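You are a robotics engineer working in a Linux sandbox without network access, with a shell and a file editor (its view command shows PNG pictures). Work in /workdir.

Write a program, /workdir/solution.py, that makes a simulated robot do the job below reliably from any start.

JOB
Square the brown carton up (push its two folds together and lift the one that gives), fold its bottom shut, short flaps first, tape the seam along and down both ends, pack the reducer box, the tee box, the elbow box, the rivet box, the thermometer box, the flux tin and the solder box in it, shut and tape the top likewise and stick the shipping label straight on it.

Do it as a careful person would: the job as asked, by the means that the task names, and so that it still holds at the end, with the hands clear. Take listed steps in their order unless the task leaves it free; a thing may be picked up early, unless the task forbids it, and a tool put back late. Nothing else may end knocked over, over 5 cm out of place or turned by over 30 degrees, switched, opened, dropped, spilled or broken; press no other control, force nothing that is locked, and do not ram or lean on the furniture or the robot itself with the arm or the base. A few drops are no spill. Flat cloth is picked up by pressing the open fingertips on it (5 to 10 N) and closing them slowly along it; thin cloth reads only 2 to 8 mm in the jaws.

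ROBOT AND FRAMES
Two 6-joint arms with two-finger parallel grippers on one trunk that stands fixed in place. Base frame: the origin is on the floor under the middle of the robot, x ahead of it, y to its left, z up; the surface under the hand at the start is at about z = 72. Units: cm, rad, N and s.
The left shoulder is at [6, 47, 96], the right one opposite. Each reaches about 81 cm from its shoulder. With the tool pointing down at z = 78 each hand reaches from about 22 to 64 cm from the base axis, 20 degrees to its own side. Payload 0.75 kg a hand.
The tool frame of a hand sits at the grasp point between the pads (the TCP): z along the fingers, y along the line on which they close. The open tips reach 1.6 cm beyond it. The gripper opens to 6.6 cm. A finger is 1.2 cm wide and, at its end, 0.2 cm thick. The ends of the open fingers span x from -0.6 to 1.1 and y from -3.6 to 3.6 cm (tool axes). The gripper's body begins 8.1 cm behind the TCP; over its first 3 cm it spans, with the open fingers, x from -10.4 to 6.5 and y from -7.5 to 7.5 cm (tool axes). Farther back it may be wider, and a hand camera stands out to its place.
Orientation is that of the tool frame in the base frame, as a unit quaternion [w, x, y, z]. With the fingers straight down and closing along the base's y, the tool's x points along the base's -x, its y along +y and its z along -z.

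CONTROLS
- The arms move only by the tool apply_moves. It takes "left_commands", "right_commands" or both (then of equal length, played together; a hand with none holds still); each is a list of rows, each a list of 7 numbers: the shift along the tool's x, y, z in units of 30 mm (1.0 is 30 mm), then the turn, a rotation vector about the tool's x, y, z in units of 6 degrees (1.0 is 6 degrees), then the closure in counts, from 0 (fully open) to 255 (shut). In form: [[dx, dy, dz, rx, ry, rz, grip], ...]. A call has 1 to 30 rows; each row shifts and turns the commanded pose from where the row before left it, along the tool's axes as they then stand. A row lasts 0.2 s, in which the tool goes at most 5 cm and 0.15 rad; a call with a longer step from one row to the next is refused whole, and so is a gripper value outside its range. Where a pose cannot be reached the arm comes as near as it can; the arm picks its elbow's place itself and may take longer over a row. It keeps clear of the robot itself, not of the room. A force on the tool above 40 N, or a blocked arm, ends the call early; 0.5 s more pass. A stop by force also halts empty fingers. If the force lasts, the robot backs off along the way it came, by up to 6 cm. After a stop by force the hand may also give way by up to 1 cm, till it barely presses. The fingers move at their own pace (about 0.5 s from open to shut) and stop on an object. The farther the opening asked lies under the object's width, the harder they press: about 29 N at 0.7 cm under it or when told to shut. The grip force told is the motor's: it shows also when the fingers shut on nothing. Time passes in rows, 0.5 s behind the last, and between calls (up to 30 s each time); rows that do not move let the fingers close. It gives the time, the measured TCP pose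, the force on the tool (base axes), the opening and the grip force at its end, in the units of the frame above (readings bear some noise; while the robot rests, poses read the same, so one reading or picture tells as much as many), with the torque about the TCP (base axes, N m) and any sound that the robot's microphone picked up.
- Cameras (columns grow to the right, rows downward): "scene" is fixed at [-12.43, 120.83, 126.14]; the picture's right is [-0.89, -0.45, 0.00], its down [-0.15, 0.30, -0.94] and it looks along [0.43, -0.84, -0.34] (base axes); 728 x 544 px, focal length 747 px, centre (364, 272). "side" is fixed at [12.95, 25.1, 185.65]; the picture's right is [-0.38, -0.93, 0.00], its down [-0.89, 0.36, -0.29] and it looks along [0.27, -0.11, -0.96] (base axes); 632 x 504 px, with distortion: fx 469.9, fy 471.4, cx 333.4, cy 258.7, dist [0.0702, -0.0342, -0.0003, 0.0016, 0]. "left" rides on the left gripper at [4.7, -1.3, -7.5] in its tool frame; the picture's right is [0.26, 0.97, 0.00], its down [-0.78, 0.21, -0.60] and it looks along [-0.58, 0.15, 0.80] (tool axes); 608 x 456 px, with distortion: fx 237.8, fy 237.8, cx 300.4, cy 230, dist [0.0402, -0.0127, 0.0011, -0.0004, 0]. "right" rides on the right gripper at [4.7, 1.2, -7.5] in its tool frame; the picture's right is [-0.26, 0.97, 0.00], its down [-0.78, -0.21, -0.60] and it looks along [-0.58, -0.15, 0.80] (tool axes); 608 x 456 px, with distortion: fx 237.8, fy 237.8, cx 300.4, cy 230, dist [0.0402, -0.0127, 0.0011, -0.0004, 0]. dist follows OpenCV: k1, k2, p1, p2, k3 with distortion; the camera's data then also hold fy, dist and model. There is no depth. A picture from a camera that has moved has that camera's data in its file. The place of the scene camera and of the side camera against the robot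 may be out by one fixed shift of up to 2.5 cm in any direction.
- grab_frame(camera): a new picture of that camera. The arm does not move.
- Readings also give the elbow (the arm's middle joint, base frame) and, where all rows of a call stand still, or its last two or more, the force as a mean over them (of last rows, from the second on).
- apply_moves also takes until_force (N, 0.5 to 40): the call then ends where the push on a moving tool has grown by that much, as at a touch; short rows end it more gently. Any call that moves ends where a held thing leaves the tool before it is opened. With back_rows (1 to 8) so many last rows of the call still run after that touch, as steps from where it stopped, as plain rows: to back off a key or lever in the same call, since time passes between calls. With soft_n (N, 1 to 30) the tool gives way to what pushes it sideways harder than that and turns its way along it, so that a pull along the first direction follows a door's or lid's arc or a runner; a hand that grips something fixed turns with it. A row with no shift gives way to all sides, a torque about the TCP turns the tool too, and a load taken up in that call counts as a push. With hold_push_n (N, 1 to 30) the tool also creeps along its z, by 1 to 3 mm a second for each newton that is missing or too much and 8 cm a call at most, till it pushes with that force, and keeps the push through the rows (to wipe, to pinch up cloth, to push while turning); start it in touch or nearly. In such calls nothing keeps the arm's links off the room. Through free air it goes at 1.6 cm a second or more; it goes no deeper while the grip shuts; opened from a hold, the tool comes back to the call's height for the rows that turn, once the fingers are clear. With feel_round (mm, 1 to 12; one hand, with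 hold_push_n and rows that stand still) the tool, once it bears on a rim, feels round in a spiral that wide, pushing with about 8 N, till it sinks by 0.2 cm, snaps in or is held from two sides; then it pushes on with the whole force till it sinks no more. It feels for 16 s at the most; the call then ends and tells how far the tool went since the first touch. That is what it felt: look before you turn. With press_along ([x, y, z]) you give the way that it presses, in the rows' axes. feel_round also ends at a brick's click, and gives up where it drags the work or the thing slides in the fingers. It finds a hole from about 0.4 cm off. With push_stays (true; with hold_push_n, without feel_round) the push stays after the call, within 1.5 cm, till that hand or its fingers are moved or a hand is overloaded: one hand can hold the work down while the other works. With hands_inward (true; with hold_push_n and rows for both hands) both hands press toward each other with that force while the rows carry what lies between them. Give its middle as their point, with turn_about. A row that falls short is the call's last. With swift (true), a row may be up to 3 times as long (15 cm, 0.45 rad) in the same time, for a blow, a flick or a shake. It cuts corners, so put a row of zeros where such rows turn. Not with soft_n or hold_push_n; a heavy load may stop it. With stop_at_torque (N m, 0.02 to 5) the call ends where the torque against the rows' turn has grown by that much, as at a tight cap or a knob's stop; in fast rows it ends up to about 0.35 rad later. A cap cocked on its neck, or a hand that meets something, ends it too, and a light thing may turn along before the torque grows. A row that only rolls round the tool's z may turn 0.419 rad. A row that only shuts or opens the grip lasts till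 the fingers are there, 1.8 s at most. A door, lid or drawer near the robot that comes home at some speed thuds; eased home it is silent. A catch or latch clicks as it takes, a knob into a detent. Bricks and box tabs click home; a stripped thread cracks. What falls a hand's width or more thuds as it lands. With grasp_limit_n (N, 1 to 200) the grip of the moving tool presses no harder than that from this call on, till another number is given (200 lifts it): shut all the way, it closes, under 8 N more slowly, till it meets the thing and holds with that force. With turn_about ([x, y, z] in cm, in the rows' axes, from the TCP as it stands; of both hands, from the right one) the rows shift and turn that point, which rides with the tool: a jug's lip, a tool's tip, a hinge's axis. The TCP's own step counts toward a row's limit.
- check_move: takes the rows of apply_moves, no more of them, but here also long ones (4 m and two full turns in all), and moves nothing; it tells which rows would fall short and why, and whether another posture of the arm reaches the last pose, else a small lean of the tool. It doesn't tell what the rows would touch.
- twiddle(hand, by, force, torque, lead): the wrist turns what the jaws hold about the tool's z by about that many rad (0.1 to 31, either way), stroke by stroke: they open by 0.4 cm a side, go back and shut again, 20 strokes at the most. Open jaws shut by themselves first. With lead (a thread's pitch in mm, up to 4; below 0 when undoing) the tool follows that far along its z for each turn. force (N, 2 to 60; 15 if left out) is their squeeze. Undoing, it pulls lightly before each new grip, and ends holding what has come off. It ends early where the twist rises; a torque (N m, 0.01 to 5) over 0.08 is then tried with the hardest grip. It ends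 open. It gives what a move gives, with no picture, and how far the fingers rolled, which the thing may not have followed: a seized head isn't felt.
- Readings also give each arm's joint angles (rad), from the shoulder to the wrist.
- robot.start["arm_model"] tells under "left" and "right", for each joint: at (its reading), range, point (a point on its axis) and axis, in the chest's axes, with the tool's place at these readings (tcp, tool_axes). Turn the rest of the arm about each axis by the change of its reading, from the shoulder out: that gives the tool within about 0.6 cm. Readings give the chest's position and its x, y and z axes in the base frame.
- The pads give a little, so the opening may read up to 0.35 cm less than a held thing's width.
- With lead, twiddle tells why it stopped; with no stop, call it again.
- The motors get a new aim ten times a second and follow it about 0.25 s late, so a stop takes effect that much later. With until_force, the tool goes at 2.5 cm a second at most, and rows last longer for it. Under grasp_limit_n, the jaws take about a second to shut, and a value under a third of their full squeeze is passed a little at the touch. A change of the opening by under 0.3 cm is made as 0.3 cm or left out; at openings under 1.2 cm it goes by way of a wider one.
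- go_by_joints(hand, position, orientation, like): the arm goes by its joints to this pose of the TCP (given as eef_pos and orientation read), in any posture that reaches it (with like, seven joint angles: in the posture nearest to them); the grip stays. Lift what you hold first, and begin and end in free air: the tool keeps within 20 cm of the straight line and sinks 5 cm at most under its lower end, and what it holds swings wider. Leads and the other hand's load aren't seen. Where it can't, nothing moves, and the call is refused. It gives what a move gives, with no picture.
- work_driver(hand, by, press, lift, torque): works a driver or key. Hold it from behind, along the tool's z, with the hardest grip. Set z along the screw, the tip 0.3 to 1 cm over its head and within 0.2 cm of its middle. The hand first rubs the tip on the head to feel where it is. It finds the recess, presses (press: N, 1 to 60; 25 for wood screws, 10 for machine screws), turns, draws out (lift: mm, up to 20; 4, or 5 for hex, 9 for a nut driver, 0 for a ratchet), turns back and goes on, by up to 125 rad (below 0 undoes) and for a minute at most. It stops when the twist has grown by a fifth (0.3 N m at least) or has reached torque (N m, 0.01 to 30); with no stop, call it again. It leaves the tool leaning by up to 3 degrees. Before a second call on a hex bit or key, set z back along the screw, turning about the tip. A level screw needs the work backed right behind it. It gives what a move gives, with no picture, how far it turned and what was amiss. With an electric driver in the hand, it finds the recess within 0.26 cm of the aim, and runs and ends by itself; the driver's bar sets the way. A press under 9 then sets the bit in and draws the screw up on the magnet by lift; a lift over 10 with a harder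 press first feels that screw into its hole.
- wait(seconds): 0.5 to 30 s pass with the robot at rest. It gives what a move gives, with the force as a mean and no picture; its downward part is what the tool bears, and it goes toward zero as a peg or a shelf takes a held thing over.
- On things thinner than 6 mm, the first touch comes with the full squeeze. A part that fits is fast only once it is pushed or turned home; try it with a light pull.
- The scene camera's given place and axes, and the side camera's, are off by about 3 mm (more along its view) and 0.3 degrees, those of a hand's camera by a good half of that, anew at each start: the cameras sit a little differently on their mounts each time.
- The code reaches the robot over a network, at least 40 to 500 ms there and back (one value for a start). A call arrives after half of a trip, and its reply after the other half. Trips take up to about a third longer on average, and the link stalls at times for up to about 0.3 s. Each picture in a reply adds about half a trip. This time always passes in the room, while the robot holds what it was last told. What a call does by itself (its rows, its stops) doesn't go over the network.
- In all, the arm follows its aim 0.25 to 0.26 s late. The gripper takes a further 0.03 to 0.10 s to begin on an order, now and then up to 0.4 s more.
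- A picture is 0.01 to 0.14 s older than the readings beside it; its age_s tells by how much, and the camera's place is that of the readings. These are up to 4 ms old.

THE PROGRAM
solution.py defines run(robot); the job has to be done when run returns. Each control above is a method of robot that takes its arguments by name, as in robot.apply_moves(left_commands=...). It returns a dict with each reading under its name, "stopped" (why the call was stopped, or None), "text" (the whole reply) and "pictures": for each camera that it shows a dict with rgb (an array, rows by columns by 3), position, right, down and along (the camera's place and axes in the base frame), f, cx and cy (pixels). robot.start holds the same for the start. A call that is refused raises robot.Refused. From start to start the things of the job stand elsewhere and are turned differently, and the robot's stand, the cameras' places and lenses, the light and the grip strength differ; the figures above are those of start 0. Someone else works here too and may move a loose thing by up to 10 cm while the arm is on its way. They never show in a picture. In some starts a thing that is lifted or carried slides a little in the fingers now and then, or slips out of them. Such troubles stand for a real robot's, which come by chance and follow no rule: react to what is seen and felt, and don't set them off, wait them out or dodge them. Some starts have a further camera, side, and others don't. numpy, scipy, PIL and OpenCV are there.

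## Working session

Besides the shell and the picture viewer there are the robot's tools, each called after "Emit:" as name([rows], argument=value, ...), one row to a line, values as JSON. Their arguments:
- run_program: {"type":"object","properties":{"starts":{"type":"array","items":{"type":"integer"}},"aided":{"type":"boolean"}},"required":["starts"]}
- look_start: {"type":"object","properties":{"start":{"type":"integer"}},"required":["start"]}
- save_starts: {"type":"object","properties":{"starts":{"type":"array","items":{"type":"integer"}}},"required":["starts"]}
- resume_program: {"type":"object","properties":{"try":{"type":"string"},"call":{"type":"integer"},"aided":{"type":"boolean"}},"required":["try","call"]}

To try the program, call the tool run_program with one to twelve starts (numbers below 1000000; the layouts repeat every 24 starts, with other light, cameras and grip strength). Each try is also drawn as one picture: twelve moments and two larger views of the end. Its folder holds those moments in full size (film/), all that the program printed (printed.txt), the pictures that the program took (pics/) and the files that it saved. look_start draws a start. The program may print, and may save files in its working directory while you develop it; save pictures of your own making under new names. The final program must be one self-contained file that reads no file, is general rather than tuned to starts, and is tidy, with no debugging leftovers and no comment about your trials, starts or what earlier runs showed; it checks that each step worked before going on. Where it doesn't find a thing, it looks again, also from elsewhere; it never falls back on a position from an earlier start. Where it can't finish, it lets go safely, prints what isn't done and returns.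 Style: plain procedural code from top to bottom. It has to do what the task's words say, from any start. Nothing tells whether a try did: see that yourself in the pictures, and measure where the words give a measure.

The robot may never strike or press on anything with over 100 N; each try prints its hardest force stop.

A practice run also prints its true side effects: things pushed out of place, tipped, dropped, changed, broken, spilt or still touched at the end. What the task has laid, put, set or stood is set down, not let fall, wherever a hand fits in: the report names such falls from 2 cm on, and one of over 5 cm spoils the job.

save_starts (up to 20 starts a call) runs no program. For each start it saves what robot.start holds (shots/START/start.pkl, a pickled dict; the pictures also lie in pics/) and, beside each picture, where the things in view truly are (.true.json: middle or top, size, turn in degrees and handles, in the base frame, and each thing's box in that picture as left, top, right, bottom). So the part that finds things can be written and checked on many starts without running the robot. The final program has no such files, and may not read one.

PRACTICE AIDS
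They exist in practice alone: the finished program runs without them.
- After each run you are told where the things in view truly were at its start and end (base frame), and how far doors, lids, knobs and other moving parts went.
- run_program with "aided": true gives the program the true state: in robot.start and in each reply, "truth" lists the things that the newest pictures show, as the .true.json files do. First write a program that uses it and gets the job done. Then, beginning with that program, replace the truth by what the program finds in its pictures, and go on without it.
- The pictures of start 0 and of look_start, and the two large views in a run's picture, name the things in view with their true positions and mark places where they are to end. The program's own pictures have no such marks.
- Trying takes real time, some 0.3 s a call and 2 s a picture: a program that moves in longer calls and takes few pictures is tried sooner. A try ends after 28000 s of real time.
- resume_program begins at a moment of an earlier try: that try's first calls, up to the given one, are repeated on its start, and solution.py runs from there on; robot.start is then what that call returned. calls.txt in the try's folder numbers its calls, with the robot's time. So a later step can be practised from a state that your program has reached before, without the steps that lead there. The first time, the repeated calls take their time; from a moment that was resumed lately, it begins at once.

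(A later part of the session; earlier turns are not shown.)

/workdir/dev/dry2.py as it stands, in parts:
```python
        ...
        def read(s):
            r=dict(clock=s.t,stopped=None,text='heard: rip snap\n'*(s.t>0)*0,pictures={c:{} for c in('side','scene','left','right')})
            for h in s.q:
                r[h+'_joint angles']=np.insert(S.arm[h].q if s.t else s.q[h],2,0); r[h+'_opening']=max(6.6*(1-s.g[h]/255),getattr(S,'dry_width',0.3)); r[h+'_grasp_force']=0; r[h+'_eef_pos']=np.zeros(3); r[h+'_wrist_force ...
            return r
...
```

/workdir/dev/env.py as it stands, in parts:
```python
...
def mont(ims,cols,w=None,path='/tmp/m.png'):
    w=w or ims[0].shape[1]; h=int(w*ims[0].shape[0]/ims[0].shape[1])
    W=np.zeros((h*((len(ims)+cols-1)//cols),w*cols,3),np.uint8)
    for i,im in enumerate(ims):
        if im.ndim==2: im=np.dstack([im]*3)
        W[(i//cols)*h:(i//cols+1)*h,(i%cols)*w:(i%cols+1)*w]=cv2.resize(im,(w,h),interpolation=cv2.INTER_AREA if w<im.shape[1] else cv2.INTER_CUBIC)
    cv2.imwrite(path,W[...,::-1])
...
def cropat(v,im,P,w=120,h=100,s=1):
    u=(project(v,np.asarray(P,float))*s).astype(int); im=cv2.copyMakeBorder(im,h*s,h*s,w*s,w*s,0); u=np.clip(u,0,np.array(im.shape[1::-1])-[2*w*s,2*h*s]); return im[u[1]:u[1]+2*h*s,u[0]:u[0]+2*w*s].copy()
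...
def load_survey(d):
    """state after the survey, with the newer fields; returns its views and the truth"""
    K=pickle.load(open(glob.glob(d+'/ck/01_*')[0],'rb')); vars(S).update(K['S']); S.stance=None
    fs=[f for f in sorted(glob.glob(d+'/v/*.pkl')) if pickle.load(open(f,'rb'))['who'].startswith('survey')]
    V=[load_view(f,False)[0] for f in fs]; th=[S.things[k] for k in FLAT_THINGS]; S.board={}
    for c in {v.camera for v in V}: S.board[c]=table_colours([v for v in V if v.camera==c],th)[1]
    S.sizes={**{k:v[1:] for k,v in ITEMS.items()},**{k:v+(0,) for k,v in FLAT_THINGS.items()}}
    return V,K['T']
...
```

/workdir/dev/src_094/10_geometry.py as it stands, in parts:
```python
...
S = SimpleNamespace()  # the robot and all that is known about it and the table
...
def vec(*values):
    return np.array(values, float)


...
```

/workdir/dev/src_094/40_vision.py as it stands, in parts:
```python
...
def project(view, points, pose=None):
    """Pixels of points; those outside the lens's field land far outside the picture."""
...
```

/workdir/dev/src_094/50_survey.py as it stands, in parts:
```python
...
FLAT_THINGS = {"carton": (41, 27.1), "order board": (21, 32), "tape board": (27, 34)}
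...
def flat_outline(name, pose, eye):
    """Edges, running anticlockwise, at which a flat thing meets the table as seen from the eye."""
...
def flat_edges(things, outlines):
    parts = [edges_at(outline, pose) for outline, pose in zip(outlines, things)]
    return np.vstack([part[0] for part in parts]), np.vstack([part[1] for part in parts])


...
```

```bash
cd /workdir/dev && cat > /tmp/sc.py <<'E'
import os; os.chdir('/workdir/dev'); exec(open('env.py').read())
ims=[]
for s in (24,27,36,42):
    V,T=load_survey(f'/workdir/runs/094_start{s}'); v=[x for x in V if x.camera=='scene'][-1]
    th=[S.things[k] for k in FLAT_THINGS]; P=flat_edges(th,[flat_outline(n,p,v.t) for n,p in zip(FLAT_THINGS,th)])[0]
    im=cv2.resize(v.picture['rgb'],None,fx=3,fy=3,interpolation=cv2.INTER_CUBIC)
    for u in (project(v,P)+0.5)*3-0.5: cv2.circle(im,tuple(np.int32(u*16)),16,(255,0,255),-1,cv2.LINE_AA,4)
    ims.append(cropat(v,im,vec(*S.things['carton'][:2],72)+10*Y,170,150,3)); print(s,S.errors['scene'][:3]*57.3,S.errors['scene'][3:],v.t)
mont(ims,2,900)
E
python3 /tmp/sc.py
```

```text
24 [-0.02 -0.12 -0.17] [2.43 0.02 0.15] [ 11.85 -98.63 106.11]
27 [-0.   -0.33 -0.15] [1.62 0.1  0.26] [  2.62  97.48 127.51]
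36 [-0.    0.01 -0.07] [ 1.27 -1.27  0.65] [  20.96 -124.5   137.21]
42 [ 0.02 -0.07 -0.53] [ 0.45 -1.01  0.36] [ -5.82  -2.81 214.13]
```

View /tmp/m.png

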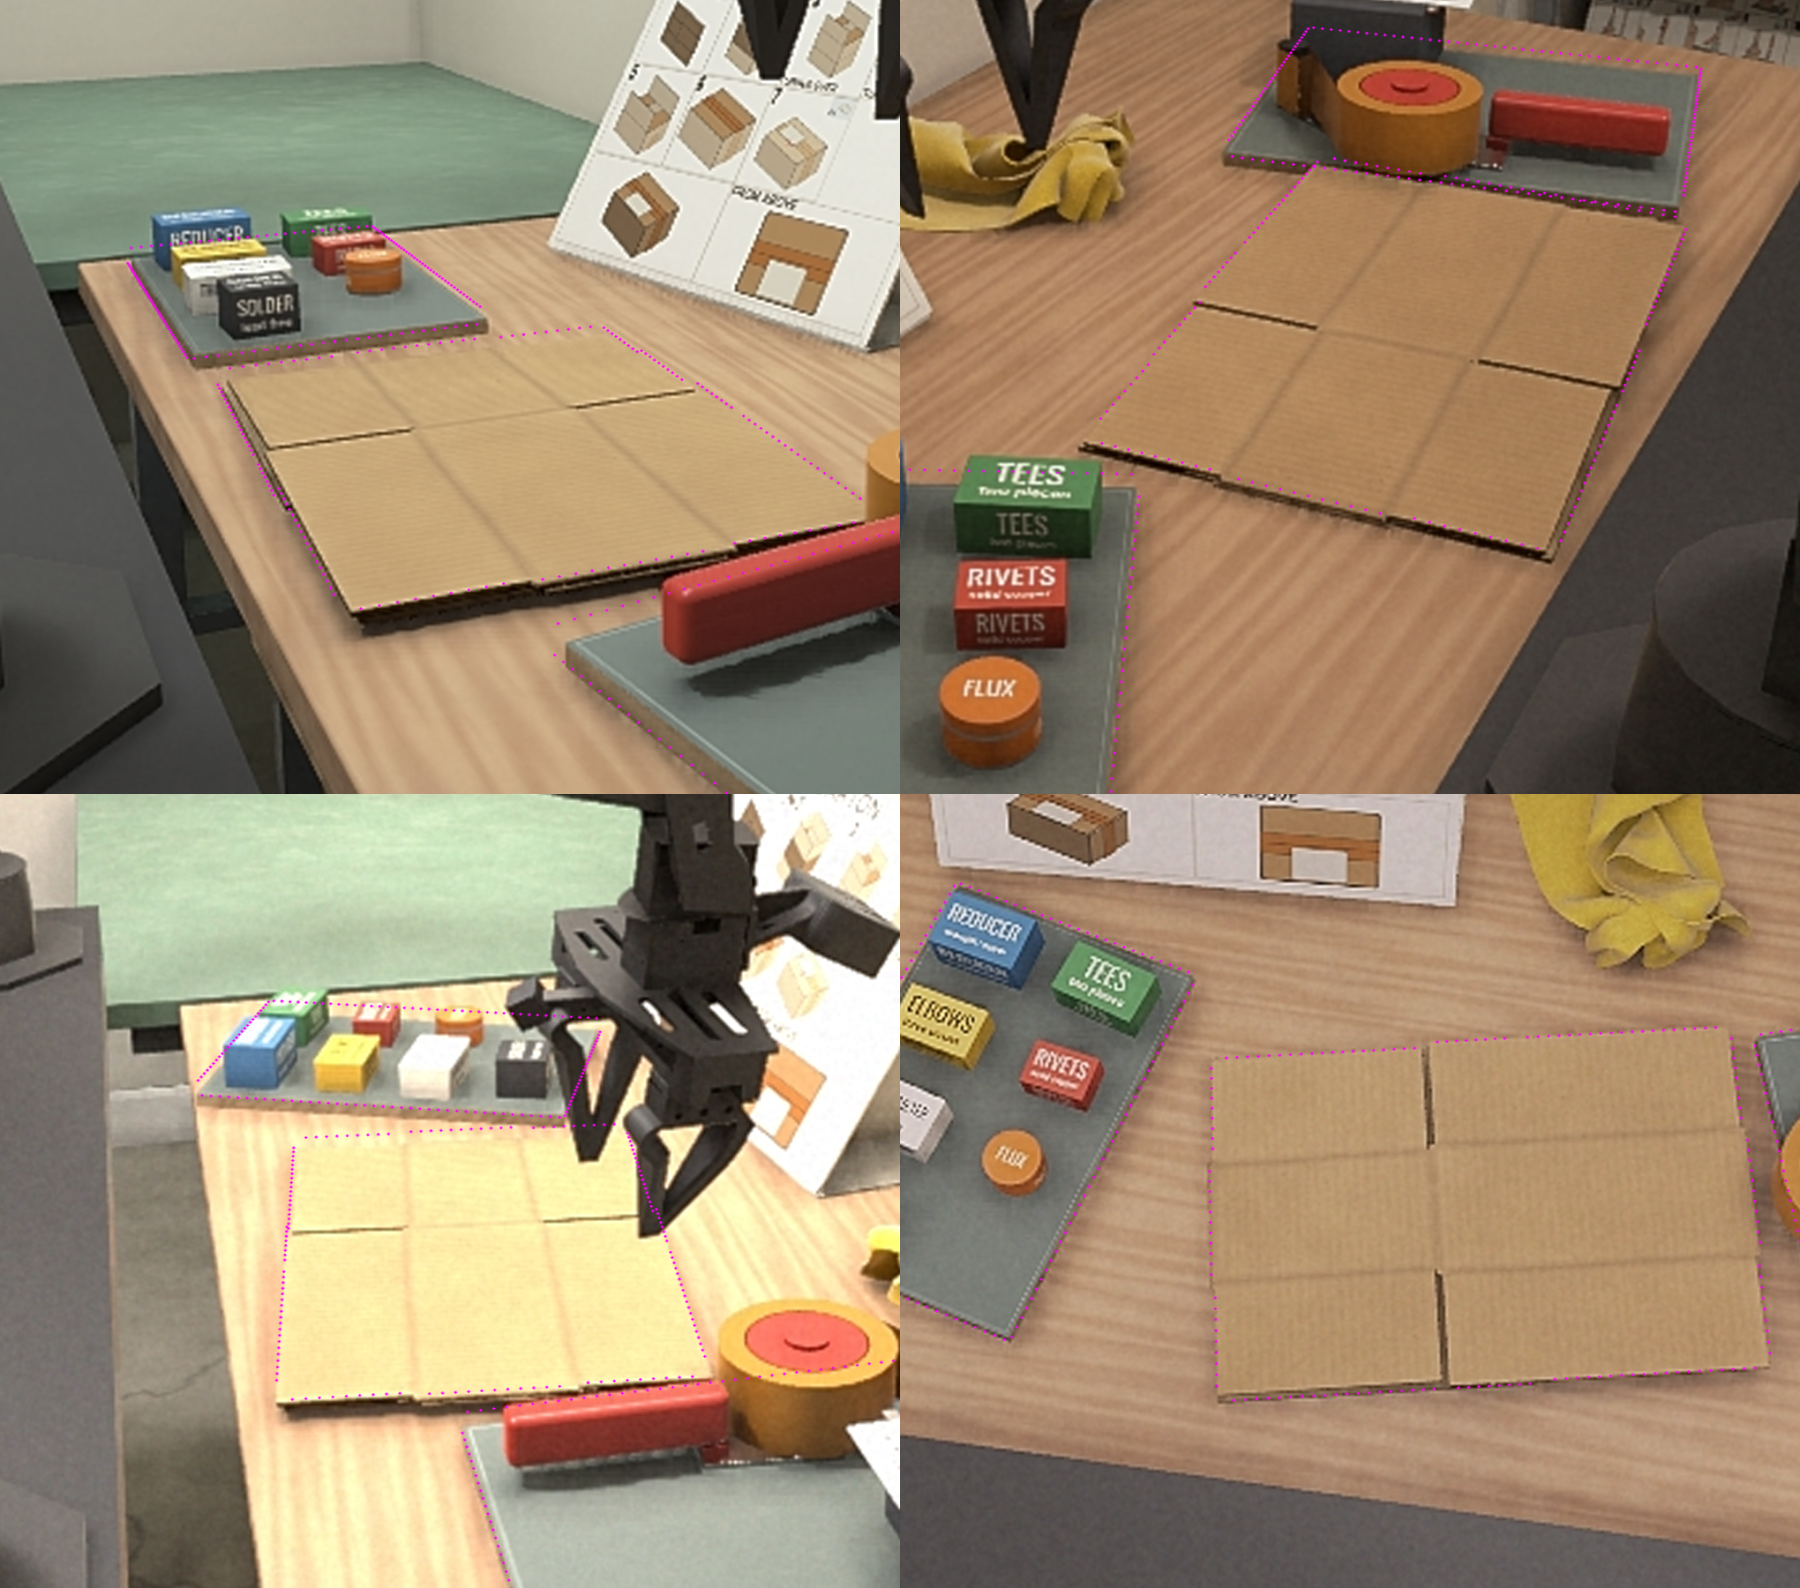

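```bash
cd /workdir && cat dev/build.py && python3 dev/build.py final && wc -l solution.py && grep -n "#D" solution.py | head; python3 -m pyflakes solution.py 2>&1 | head; grep -n "TRIES" solution.py
```

```text
# build.py [stop_at | final]
import glob,sys,re
src=''.join(open(f).read()+'\n' for f in sorted(glob.glob('/workdir/dev/src/*.py')))
src=re.sub(r'\n{4,}','\n\n\n',src).rstrip()+'\n'
arg=sys.argv[1] if len(sys.argv)>1 else '99'
if arg=='final': out=''.join(l for l in src.splitlines(True) if not l.rstrip().endswith('#D'))
else: out=src+open('/workdir/dev/devtools.py').read()+f'STOP_AT={arg}\n'
open('/workdir/solution.py','w').write(out); compile(out,'solution.py','exec'); print(len(out.splitlines()),'lines')
2344 lines
2344 solution.py
python3.13: No module named pyflakes
2279:TRIES = 5
2324:    for S.failures in range(TRIES):
```

```bash
cd /workdir && diff -r dev/src dev/src_094 && echo same; wc -l dev/src/*; ls runs | tail -20
```

```text
same
   123 dev/src/10_geometry.py
    82 dev/src/20_arm.py
   287 dev/src/30_motion.py
   221 dev/src/40_vision.py
   196 dev/src/50_survey.py
   184 dev/src/55_things.py
   183 dev/src/60_table.py
   521 dev/src/70_carton.py
   276 dev/src/80_tape.py
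   141 dev/src/85_pack.py
    89 dev/src/90_label.py
    73 dev/src/95_run.py
  2376 total
088_start38
089_start38
090_start38
091_start38
092_start42
092_start43
092_start45
092_start46
093_start32
093_start39
093_start44
093_start46
093_start47
093_start55
093_start70
093_start94
094_start24
094_start27
094_start36
094_start42
```

Emit:
run_program(starts=[50,53,79,56], aided=false)

```text
start 50: the program ran to its end; ended at 723 s after 303 calls; force stops 0; side effects: none; picture: runs/095_start50/film.png
truly, at the start (base frame, cm): brown carton middle [49.9, 16.2, 72.2], turned -95.0 degrees; reducer box middle [34.9, 38.4, 75.2], turned 94.0 degrees; brown carton inside top [45.5, 16.5, 80.8], turned -95.0 degrees; tee box middle [34.5, 48.7, 74.8], turned 89.0 degrees; elbow box middle [42.7, 38.6, 74.6], turned 93.0 degrees; rivet box middle [42.3, 49.0, 74.5], turned 96.0 degrees; thermometer box middle [50.5, 38.9, 74.7], turned 90.0 degrees; flux tin middle [50.1, 49.3, 74.6], turned 92.0 degrees; solder box middle [58.3, 39.2, 75.0], turned 95.0 degrees; shipping label middle [61.6, -34.2, 80.7], turned -91.0 degrees; brown carton back bottom flap middle [39.2, 0.0, 73.2], turned to 0.0 degrees (shut 90.0, open 0.0); brown carton front bottom flap middle [40.6, 16.9, 72.2], turned to 0.0 degrees (shut 90.0, open 0.0); order board middle [46.4, 44.0, 72.6], turned 92.0 degrees; brown carton back wall middle [48.6, -0.8, 73.2], turned to 178.0 degrees (shut 90.0, open 0.0); brown carton left bottom flap middle [41.3, 20.4, 72.9], turned to 0.0 degrees (shut 90.0, open 0.0); brown carton left wall middle [50.2, 19.7, 72.9], turned to 2.0 degrees (shut 90.0, open 0.0)
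truly, at the end (base frame, cm): brown carton middle [37.5, 10.0, 72.2], turned -84.0 degrees; reducer box middle [34.9, 38.5, 75.2], turned 94.0 degrees; brown carton inside top [33.0, 9.5, 80.8], turned -84.0 degrees; tee box middle [34.5, 48.7, 74.8], turned 89.0 degrees; elbow box middle [42.7, 38.6, 74.6], turned 93.0 degrees; rivet box middle [42.3, 49.0, 74.5], turned 96.0 degrees; thermometer box middle [50.5, 38.9, 74.7], turned 90.0 degrees; flux tin middle [50.1, 49.3, 74.6], turned 92.0 degrees; solder box middle [58.3, 39.2, 75.0], turned 95.0 degrees; shipping label middle [61.6, -34.2, 80.7], turned -91.0 degrees; order board middle [46.4, 44.0, 72.6], turned 92.0 degrees; brown carton left bottom flap middle [28.0, 14.2, 77.4], turned to -0.9 degrees (shut 90.0, open 0.0); brown carton left wall middle [36.9, 15.1, 77.4], turned to 34.9 degrees (shut 90.0, open 0.0); brown carton left top flap middle [45.9, 16.1, 77.4], turned to -0.4 degrees (shut 90.0, open 0.0); brown carton right bottom flap middle [30.6, -9.9, 77.1], turned to 0.2 degrees (shut 90.0, open 0.0); tape board middle [54.7, -27.2, 72.6], turned -91.0 degrees
truly, parts that move: brown carton back bottom flap turns from 90 (shut) to 0 (open) degrees: 0 at the start, 0 to 0.1 on the way, 0.1 at the end; brown carton front bottom flap turns from 90 (shut) to 0 (open) degrees: 0 at the start, 0 to 1.1 on the way, 0.8 at the end; brown carton back wall turns from 90 (shut) to 0 (open) degrees: 178 at the start, 84.6 to 178 on the way, 145.1 at the end; brown carton left bottom flap turns from 90 (shut) to 0 (open) degrees: 0 at the start, -1 to 0 on the way, -0.9 at the end; brown carton left wall turns from 90 (shut) to 0 (open) degrees: 2 at the start, 2 to 95.4 on the way, 34.9 at the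 end; brown carton left top flap turns from 90 (shut) to 0 (open) degrees: 0 at the start, -0.6 to 0 on the way, -0.4 at the end; brown carton right bottom flap turns from 90 (shut) to 0 (open) degrees: -0 at the start, -0 to 0.5 on the way, 0.2 at the end; brown carton right wall turns from 90 (shut) to 0 (open) degrees: 2 at the start, 2 to 95.4 on the way, 92.2 at the end
Trying to square the carton up: the short flap does not fold in
Trying to square the carton up: the short flap does not fold in
Trying to square the carton up: the short flap does not fold in
Trying to square the carton up: the short flap does not fold in
Trying to square the carton up: the short flap does not fold in
Not done: square the carton up; stand it on its top; fold the short bottom flaps and the far one; fold the near bottom flap; tape the bottom seam; turn the carton over; spread the top flaps; pack the reducer box; pack the tee box; pack the elbow box; pack the rivet box; pack the thermometer box; pack the flux tin; pack the solder box; fold the short top flaps and the far one; fold the near top flap; tape the top seam; stick the label on

start 53: the program ran to its end; ended at 913 s after 452 calls; force stops 0; side effects: none; picture: runs/095_start53/film.png
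truly, at the start (base frame, cm): brown carton middle [33.0, 3.1, 72.2], turned -74.0 degrees; reducer box middle [39.8, 50.7, 75.2], turned 8.0 degrees; brown carton inside top [28.8, 1.8, 80.8], turned -74.0 degrees; tee box middle [50.1, 51.7, 74.8], turned 3.0 degrees; elbow box middle [40.5, 42.9, 74.6], turned 7.0 degrees; rivet box middle [50.9, 43.9, 74.5], turned 10.0 degrees; thermometer box middle [41.3, 35.2, 74.7], turned 4.0 degrees; flux tin middle [51.6, 36.2, 74.6], turned 6.0 degrees; solder box middle [42.0, 27.4, 75.0], turned 9.0 degrees; shipping label middle [49.2, -49.0, 80.7], turned -88.0 degrees; brown carton front bottom flap middle [24.0, 0.5, 72.2], turned to 0.0 degrees (shut 90.0, open 0.0); brown carton left bottom flap middle [23.4, 3.9, 72.9], turned to 0.0 degrees (shut 90.0, open 0.0); brown carton left wall middle [32.0, 6.5, 72.9], turned to 2.0 degrees (shut 90.0, open 0.0); brown carton back bottom flap middle [28.8, -15.8, 73.2], turned to 0.0 degrees (shut 90.0, open 0.0); brown carton back wall middle [37.8, -13.2, 73.2], turned to 178.0 degrees (shut 90.0, open 0.0); brown carton left top flap middle [40.7, 9.0, 72.9], turned to 0.0 degrees (shut 90.0, open 0.0)
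truly, at the end (base frame, cm): brown carton middle [44.2, 9.5, 77.2], turned -33.0 degrees; shipping label middle [37.5, -2.2, 82.5], turned 58.0 degrees; red tape gun middle [41.9, -33.2, 76.1], turned 5.0 degrees; tape board middle [42.0, -42.2, 72.6], turned -88.0 degrees; label feeder middle [51.8, -48.9, 76.9], turned -88.0 degrees; order board middle [46.1, 39.6, 72.6], turned 6.0 degrees; brown carton left top flap middle [33.0, 6.4, 81.9], turned to 89.9 degrees (shut 90.0, open 0.0); brown carton left wall middle [29.3, 8.7, 77.2], turned to 88.7 degrees (shut 90.0, open 0.0); brown carton front top flap middle [41.8, 5.8, 82.3], turned to 90.1 degrees (shut 90.0, open 0.0)
truly, parts that move: brown carton front bottom flap turns from 90 (shut) to 0 (open) degrees: 0 at the start, -1.5 to 90.3 on the way, 90 at the end; brown carton left bottom flap turns from 90 (shut) to 0 (open) degrees: 0 at the start, 0 to 106.1 on the way, 89.7 at the end; brown carton left wall turns from 90 (shut) to 0 (open) degrees: 2 at the start, 2 to 93 on the way, 88.7 at the end; brown carton back bottom flap turns from 90 (shut) to 0 (open) degrees: 0 at the start, -2.4 to 90.3 on the way, 90 at the end; brown carton back wall turns from 90 (shut) to 0 (open) degrees: 178 at the start, 90.3 to 178 on the way, 91.3 at the end; brown carton left top flap turns from 90 (shut) to 0 (open) degrees: 0 at the start, -0.5 to 107.9 on the way, 89.9 at the end; brown carton back top flap turns from 90 (shut) to 0 (open) degrees: 0 at the start, -21.6 to 90.3 on the way, 90.2 at the end; brown carton front top flap turns from 90 (shut) to 0 (open) degrees: 0 at the start, -27.3 to 90.3 on the way, 90.1 at the end
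Trying to pack the rivet box: the fingers have missed the rivet box
The label lies 1 degrees off the carton's edges.
The carton is packed, taped and labelled.

start 79: the program ran to its end; ended at 957 s after 442 calls; force stops 0; side effects: none; picture: runs/095_start79/film.png
truly, at the start (base frame, cm): brown carton middle [38.5, 9.0, 72.2], turned -90.0 degrees; reducer box middle [50.5, 46.5, 75.2], turned -71.0 degrees; brown carton inside top [34.0, 9.0, 80.8], turned -90.0 degrees; tee box middle [53.6, 36.6, 74.8], turned -76.0 degrees; elbow box middle [43.1, 44.1, 74.6], turned -72.0 degrees; rivet box middle [46.2, 34.2, 74.5], turned -69.0 degrees; thermometer box middle [35.6, 41.8, 74.7], turned -75.0 degrees; flux tin middle [38.7, 31.9, 74.6], turned -73.0 degrees; solder box middle [28.2, 39.4, 75.0], turned -70.0 degrees; shipping label middle [49.0, -44.0, 80.7], turned -90.0 degrees; brown carton front bottom flap middle [29.1, 9.0, 72.2], turned to 0.0 degrees (shut 90.0, open 0.0); brown carton left bottom flap middle [29.5, 12.5, 72.9], turned to 0.0 degrees (shut 90.0, open 0.0); brown carton back bottom flap middle [29.1, -8.0, 73.2], turned to 0.0 degrees (shut 90.0, open 0.0); brown carton left wall middle [38.5, 12.5, 72.9], turned to 2.0 degrees (shut 90.0, open 0.0); brown carton back wall middle [38.5, -8.0, 73.2], turned to 178.0 degrees (shut 90.0, open 0.0); brown carton front top flap middle [47.9, 9.0, 72.2], turned to 0.0 degrees (shut 90.0, open 0.0)
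truly, at the end (base frame, cm): brown carton middle [44.9, 9.2, 77.2], turned -34.0 degrees; shipping label middle [38.1, -2.3, 82.5], turned 56.0 degrees; tape board middle [42.0, -37.0, 72.6], turned -90.0 degrees; order board middle [40.9, 38.0, 72.6], turned -73.0 degrees; red tape gun middle [42.8, -28.5, 76.1], turned 1.0 degrees; label feeder middle [51.6, -44.0, 76.9], turned -90.0 degrees; brown carton left top flap middle [33.8, 6.3, 81.9], turned to 89.9 degrees (shut 90.0, open 0.0); brown carton left wall middle [30.2, 8.6, 77.2], turned to 88.4 degrees (shut 90.0, open 0.0); brown carton front top flap middle [42.5, 5.6, 82.3], turned to 90.1 degrees (shut 90.0, open 0.0); brown carton back wall middle [35.7, -5.5, 77.2], turned to 91.6 degrees (shut 90.0, open 0.0)
truly, parts that move: brown carton front bottom flap turns from 90 (shut) to 0 (open) degrees: 0 at the start, -2.2 to 90.3 on the way, 90 at the end; brown carton left bottom flap turns from 90 (shut) to 0 (open) degrees: 0 at the start, 0 to 105.7 on the way, 89.7 at the end; brown carton back bottom flap turns from 90 (shut) to 0 (open) degrees: 0 at the start, -1.4 to 90.3 on the way, 90 at the end; brown carton left wall turns from 90 (shut) to 0 (open) degrees: 2 at the start, 2 to 90.2 on the way, 88.4 at the end; brown carton back wall turns from 90 (shut) to 0 (open) degrees: 178 at the start, 91.1 to 178 on the way, 91.6 at the end; brown carton front top flap turns from 90 (shut) to 0 (open) degrees: 0 at the start, -26.3 to 90.3 on the way, 90.1 at the end; brown carton back top flap turns from 90 (shut) to 0 (open) degrees: 0 at the start, -23.6 to 90.3 on the way, 90.2 at the end; brown carton right bottom flap turns from 90 (shut) to 0 (open) degrees: -0 at the start, -0 to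 107 on the way, 89.7 at the end
The label lies 0 degrees off the carton's edges.
The carton is packed, taped and labelled.

start 56: the program ran to its end; ended at 403 s after 200 calls; force stops 0; side effects: order gun is still touched; picture: runs/095_start56/film.png
truly, at the start (base frame, cm): brown carton middle [45.4, 2.7, 72.2], turned -90.0 degrees; reducer box middle [32.1, 45.3, 75.2], turned 9.0 degrees; brown carton inside top [41.0, 2.7, 80.8], turned -90.0 degrees; tee box middle [42.5, 46.7, 74.8], turned 4.0 degrees; elbow box middle [33.2, 37.6, 74.6], turned 8.0 degrees; rivet box middle [43.5, 39.0, 74.5], turned 11.0 degrees; thermometer box middle [34.2, 29.9, 74.7], turned 5.0 degrees; flux tin middle [44.5, 31.2, 74.6], turned 7.0 degrees; solder box middle [35.2, 22.1, 75.0], turned 10.0 degrees; shipping label middle [54.9, -49.4, 80.7], turned -81.0 degrees; order board middle [38.8, 34.4, 72.6], turned 7.0 degrees; brown carton left bottom flap middle [36.4, 6.2, 72.9], turned to 0.0 degrees (shut 90.0, open 0.0); brown carton front bottom flap middle [36.1, 2.7, 72.2], turned to 0.0 degrees (shut 90.0, open 0.0); brown carton left wall middle [45.4, 6.2, 72.9], turned to 2.0 degrees (shut 90.0, open 0.0); brown carton back bottom flap middle [36.1, -14.3, 73.2], turned to 0.0 degrees (shut 90.0, open 0.0); brown carton left top flap middle [54.4, 6.2, 72.9], turned to 0.0 degrees (shut 90.0, open 0.0)
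truly, at the end (base frame, cm): brown carton middle [31.6, 0.9, 85.6], turned -2.0 degrees; reducer box middle [32.2, 45.3, 75.2], turned 9.0 degrees; brown carton inside top [31.9, 9.3, 90.7], turned -2.0 degrees; tee box middle [42.5, 46.7, 74.8], turned 4.0 degrees; elbow box middle [33.2, 37.6, 74.6], turned 8.0 degrees; rivet box middle [43.5, 39.0, 74.5], turned 11.0 degrees; thermometer box middle [34.2, 29.9, 74.7], turned 5.0 degrees; flux tin middle [44.5, 31.2, 74.6], turned 7.0 degrees; solder box middle [35.0, 23.3, 75.0], turned 1.0 degrees; shipping label middle [54.9, -49.4, 80.7], turned -81.0 degrees; red tape gun middle [56.2, 2.1, 93.3], turned 175.0 degrees; brown carton right wall middle [44.4, 9.1, 86.2], turned to 87.7 degrees (shut 90.0, open 0.0); brown carton right bottom flap middle [40.1, 9.1, 90.9], turned to 89.7 degrees (shut 90.0, open 0.0); brown carton right top flap middle [44.5, 9.7, 77.2], turned to 0.2 degrees (shut 90.0, open 0.0); brown carton front bottom flap middle [31.8, 4.9, 91.0], turned to 89.0 degrees (shut 90.0, open 0.0); brown carton back bottom flap middle [32.8, 13.6, 91.6], turned to 89.8 degrees (shut 90.0, open 0.0)
truly, parts that move: brown carton left bottom flap turns from 90 (shut) to 0 (open) degrees: 0 at the start, 0 to 106.3 on the way, 89.7 at the end; brown carton front bottom flap turns from 90 (shut) to 0 (open) degrees: 0 at the start, -1.5 to 90.3 on the way, 89 at the end; brown carton left wall turns from 90 (shut) to 0 (open) degrees: 2 at the start, 2 to 90.2 on the way, 87.7 at the end; brown carton back bottom flap turns from 90 (shut) to 0 (open) degrees: 0 at the start, -2.5 to 90.3 on the way, 89.8 at the end; brown carton left top flap turns from 90 (shut) to 0 (open) degrees: 0 at the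 start, 0 to 0 on the way, -0 at the end; brown carton back wall turns from 90 (shut) to 0 (open) degrees: 178 at the start, 89.8 to 178 on the way, 92.3 at the end; brown carton back top flap turns from 90 (shut) to 0 (open) degrees: 0 at the start, 0 to 0.9 on the way, 0.9 at the end; brown carton right bottom flap turns from 90 (shut) to 0 (open) degrees: -0 at the start, -0 to 105.8 on the way, 89.7 at the end
Trying to tape the bottom seam: stopped in row 5 (right hand): the arm was blocked; the commanded pose is now the measured one
Trying to tape the bottom seam: the tape gun's roller is not over the seam
Not done: tape the bottom seam; turn the carton over; spread the top flaps; pack the reducer box; pack the tee box; pack the elbow box; pack the rivet box; pack the thermometer box; pack the flux tin; pack the solder box; fold the short top flaps and the far one; fold the near top flap; tape the top seam; stick the label on
```

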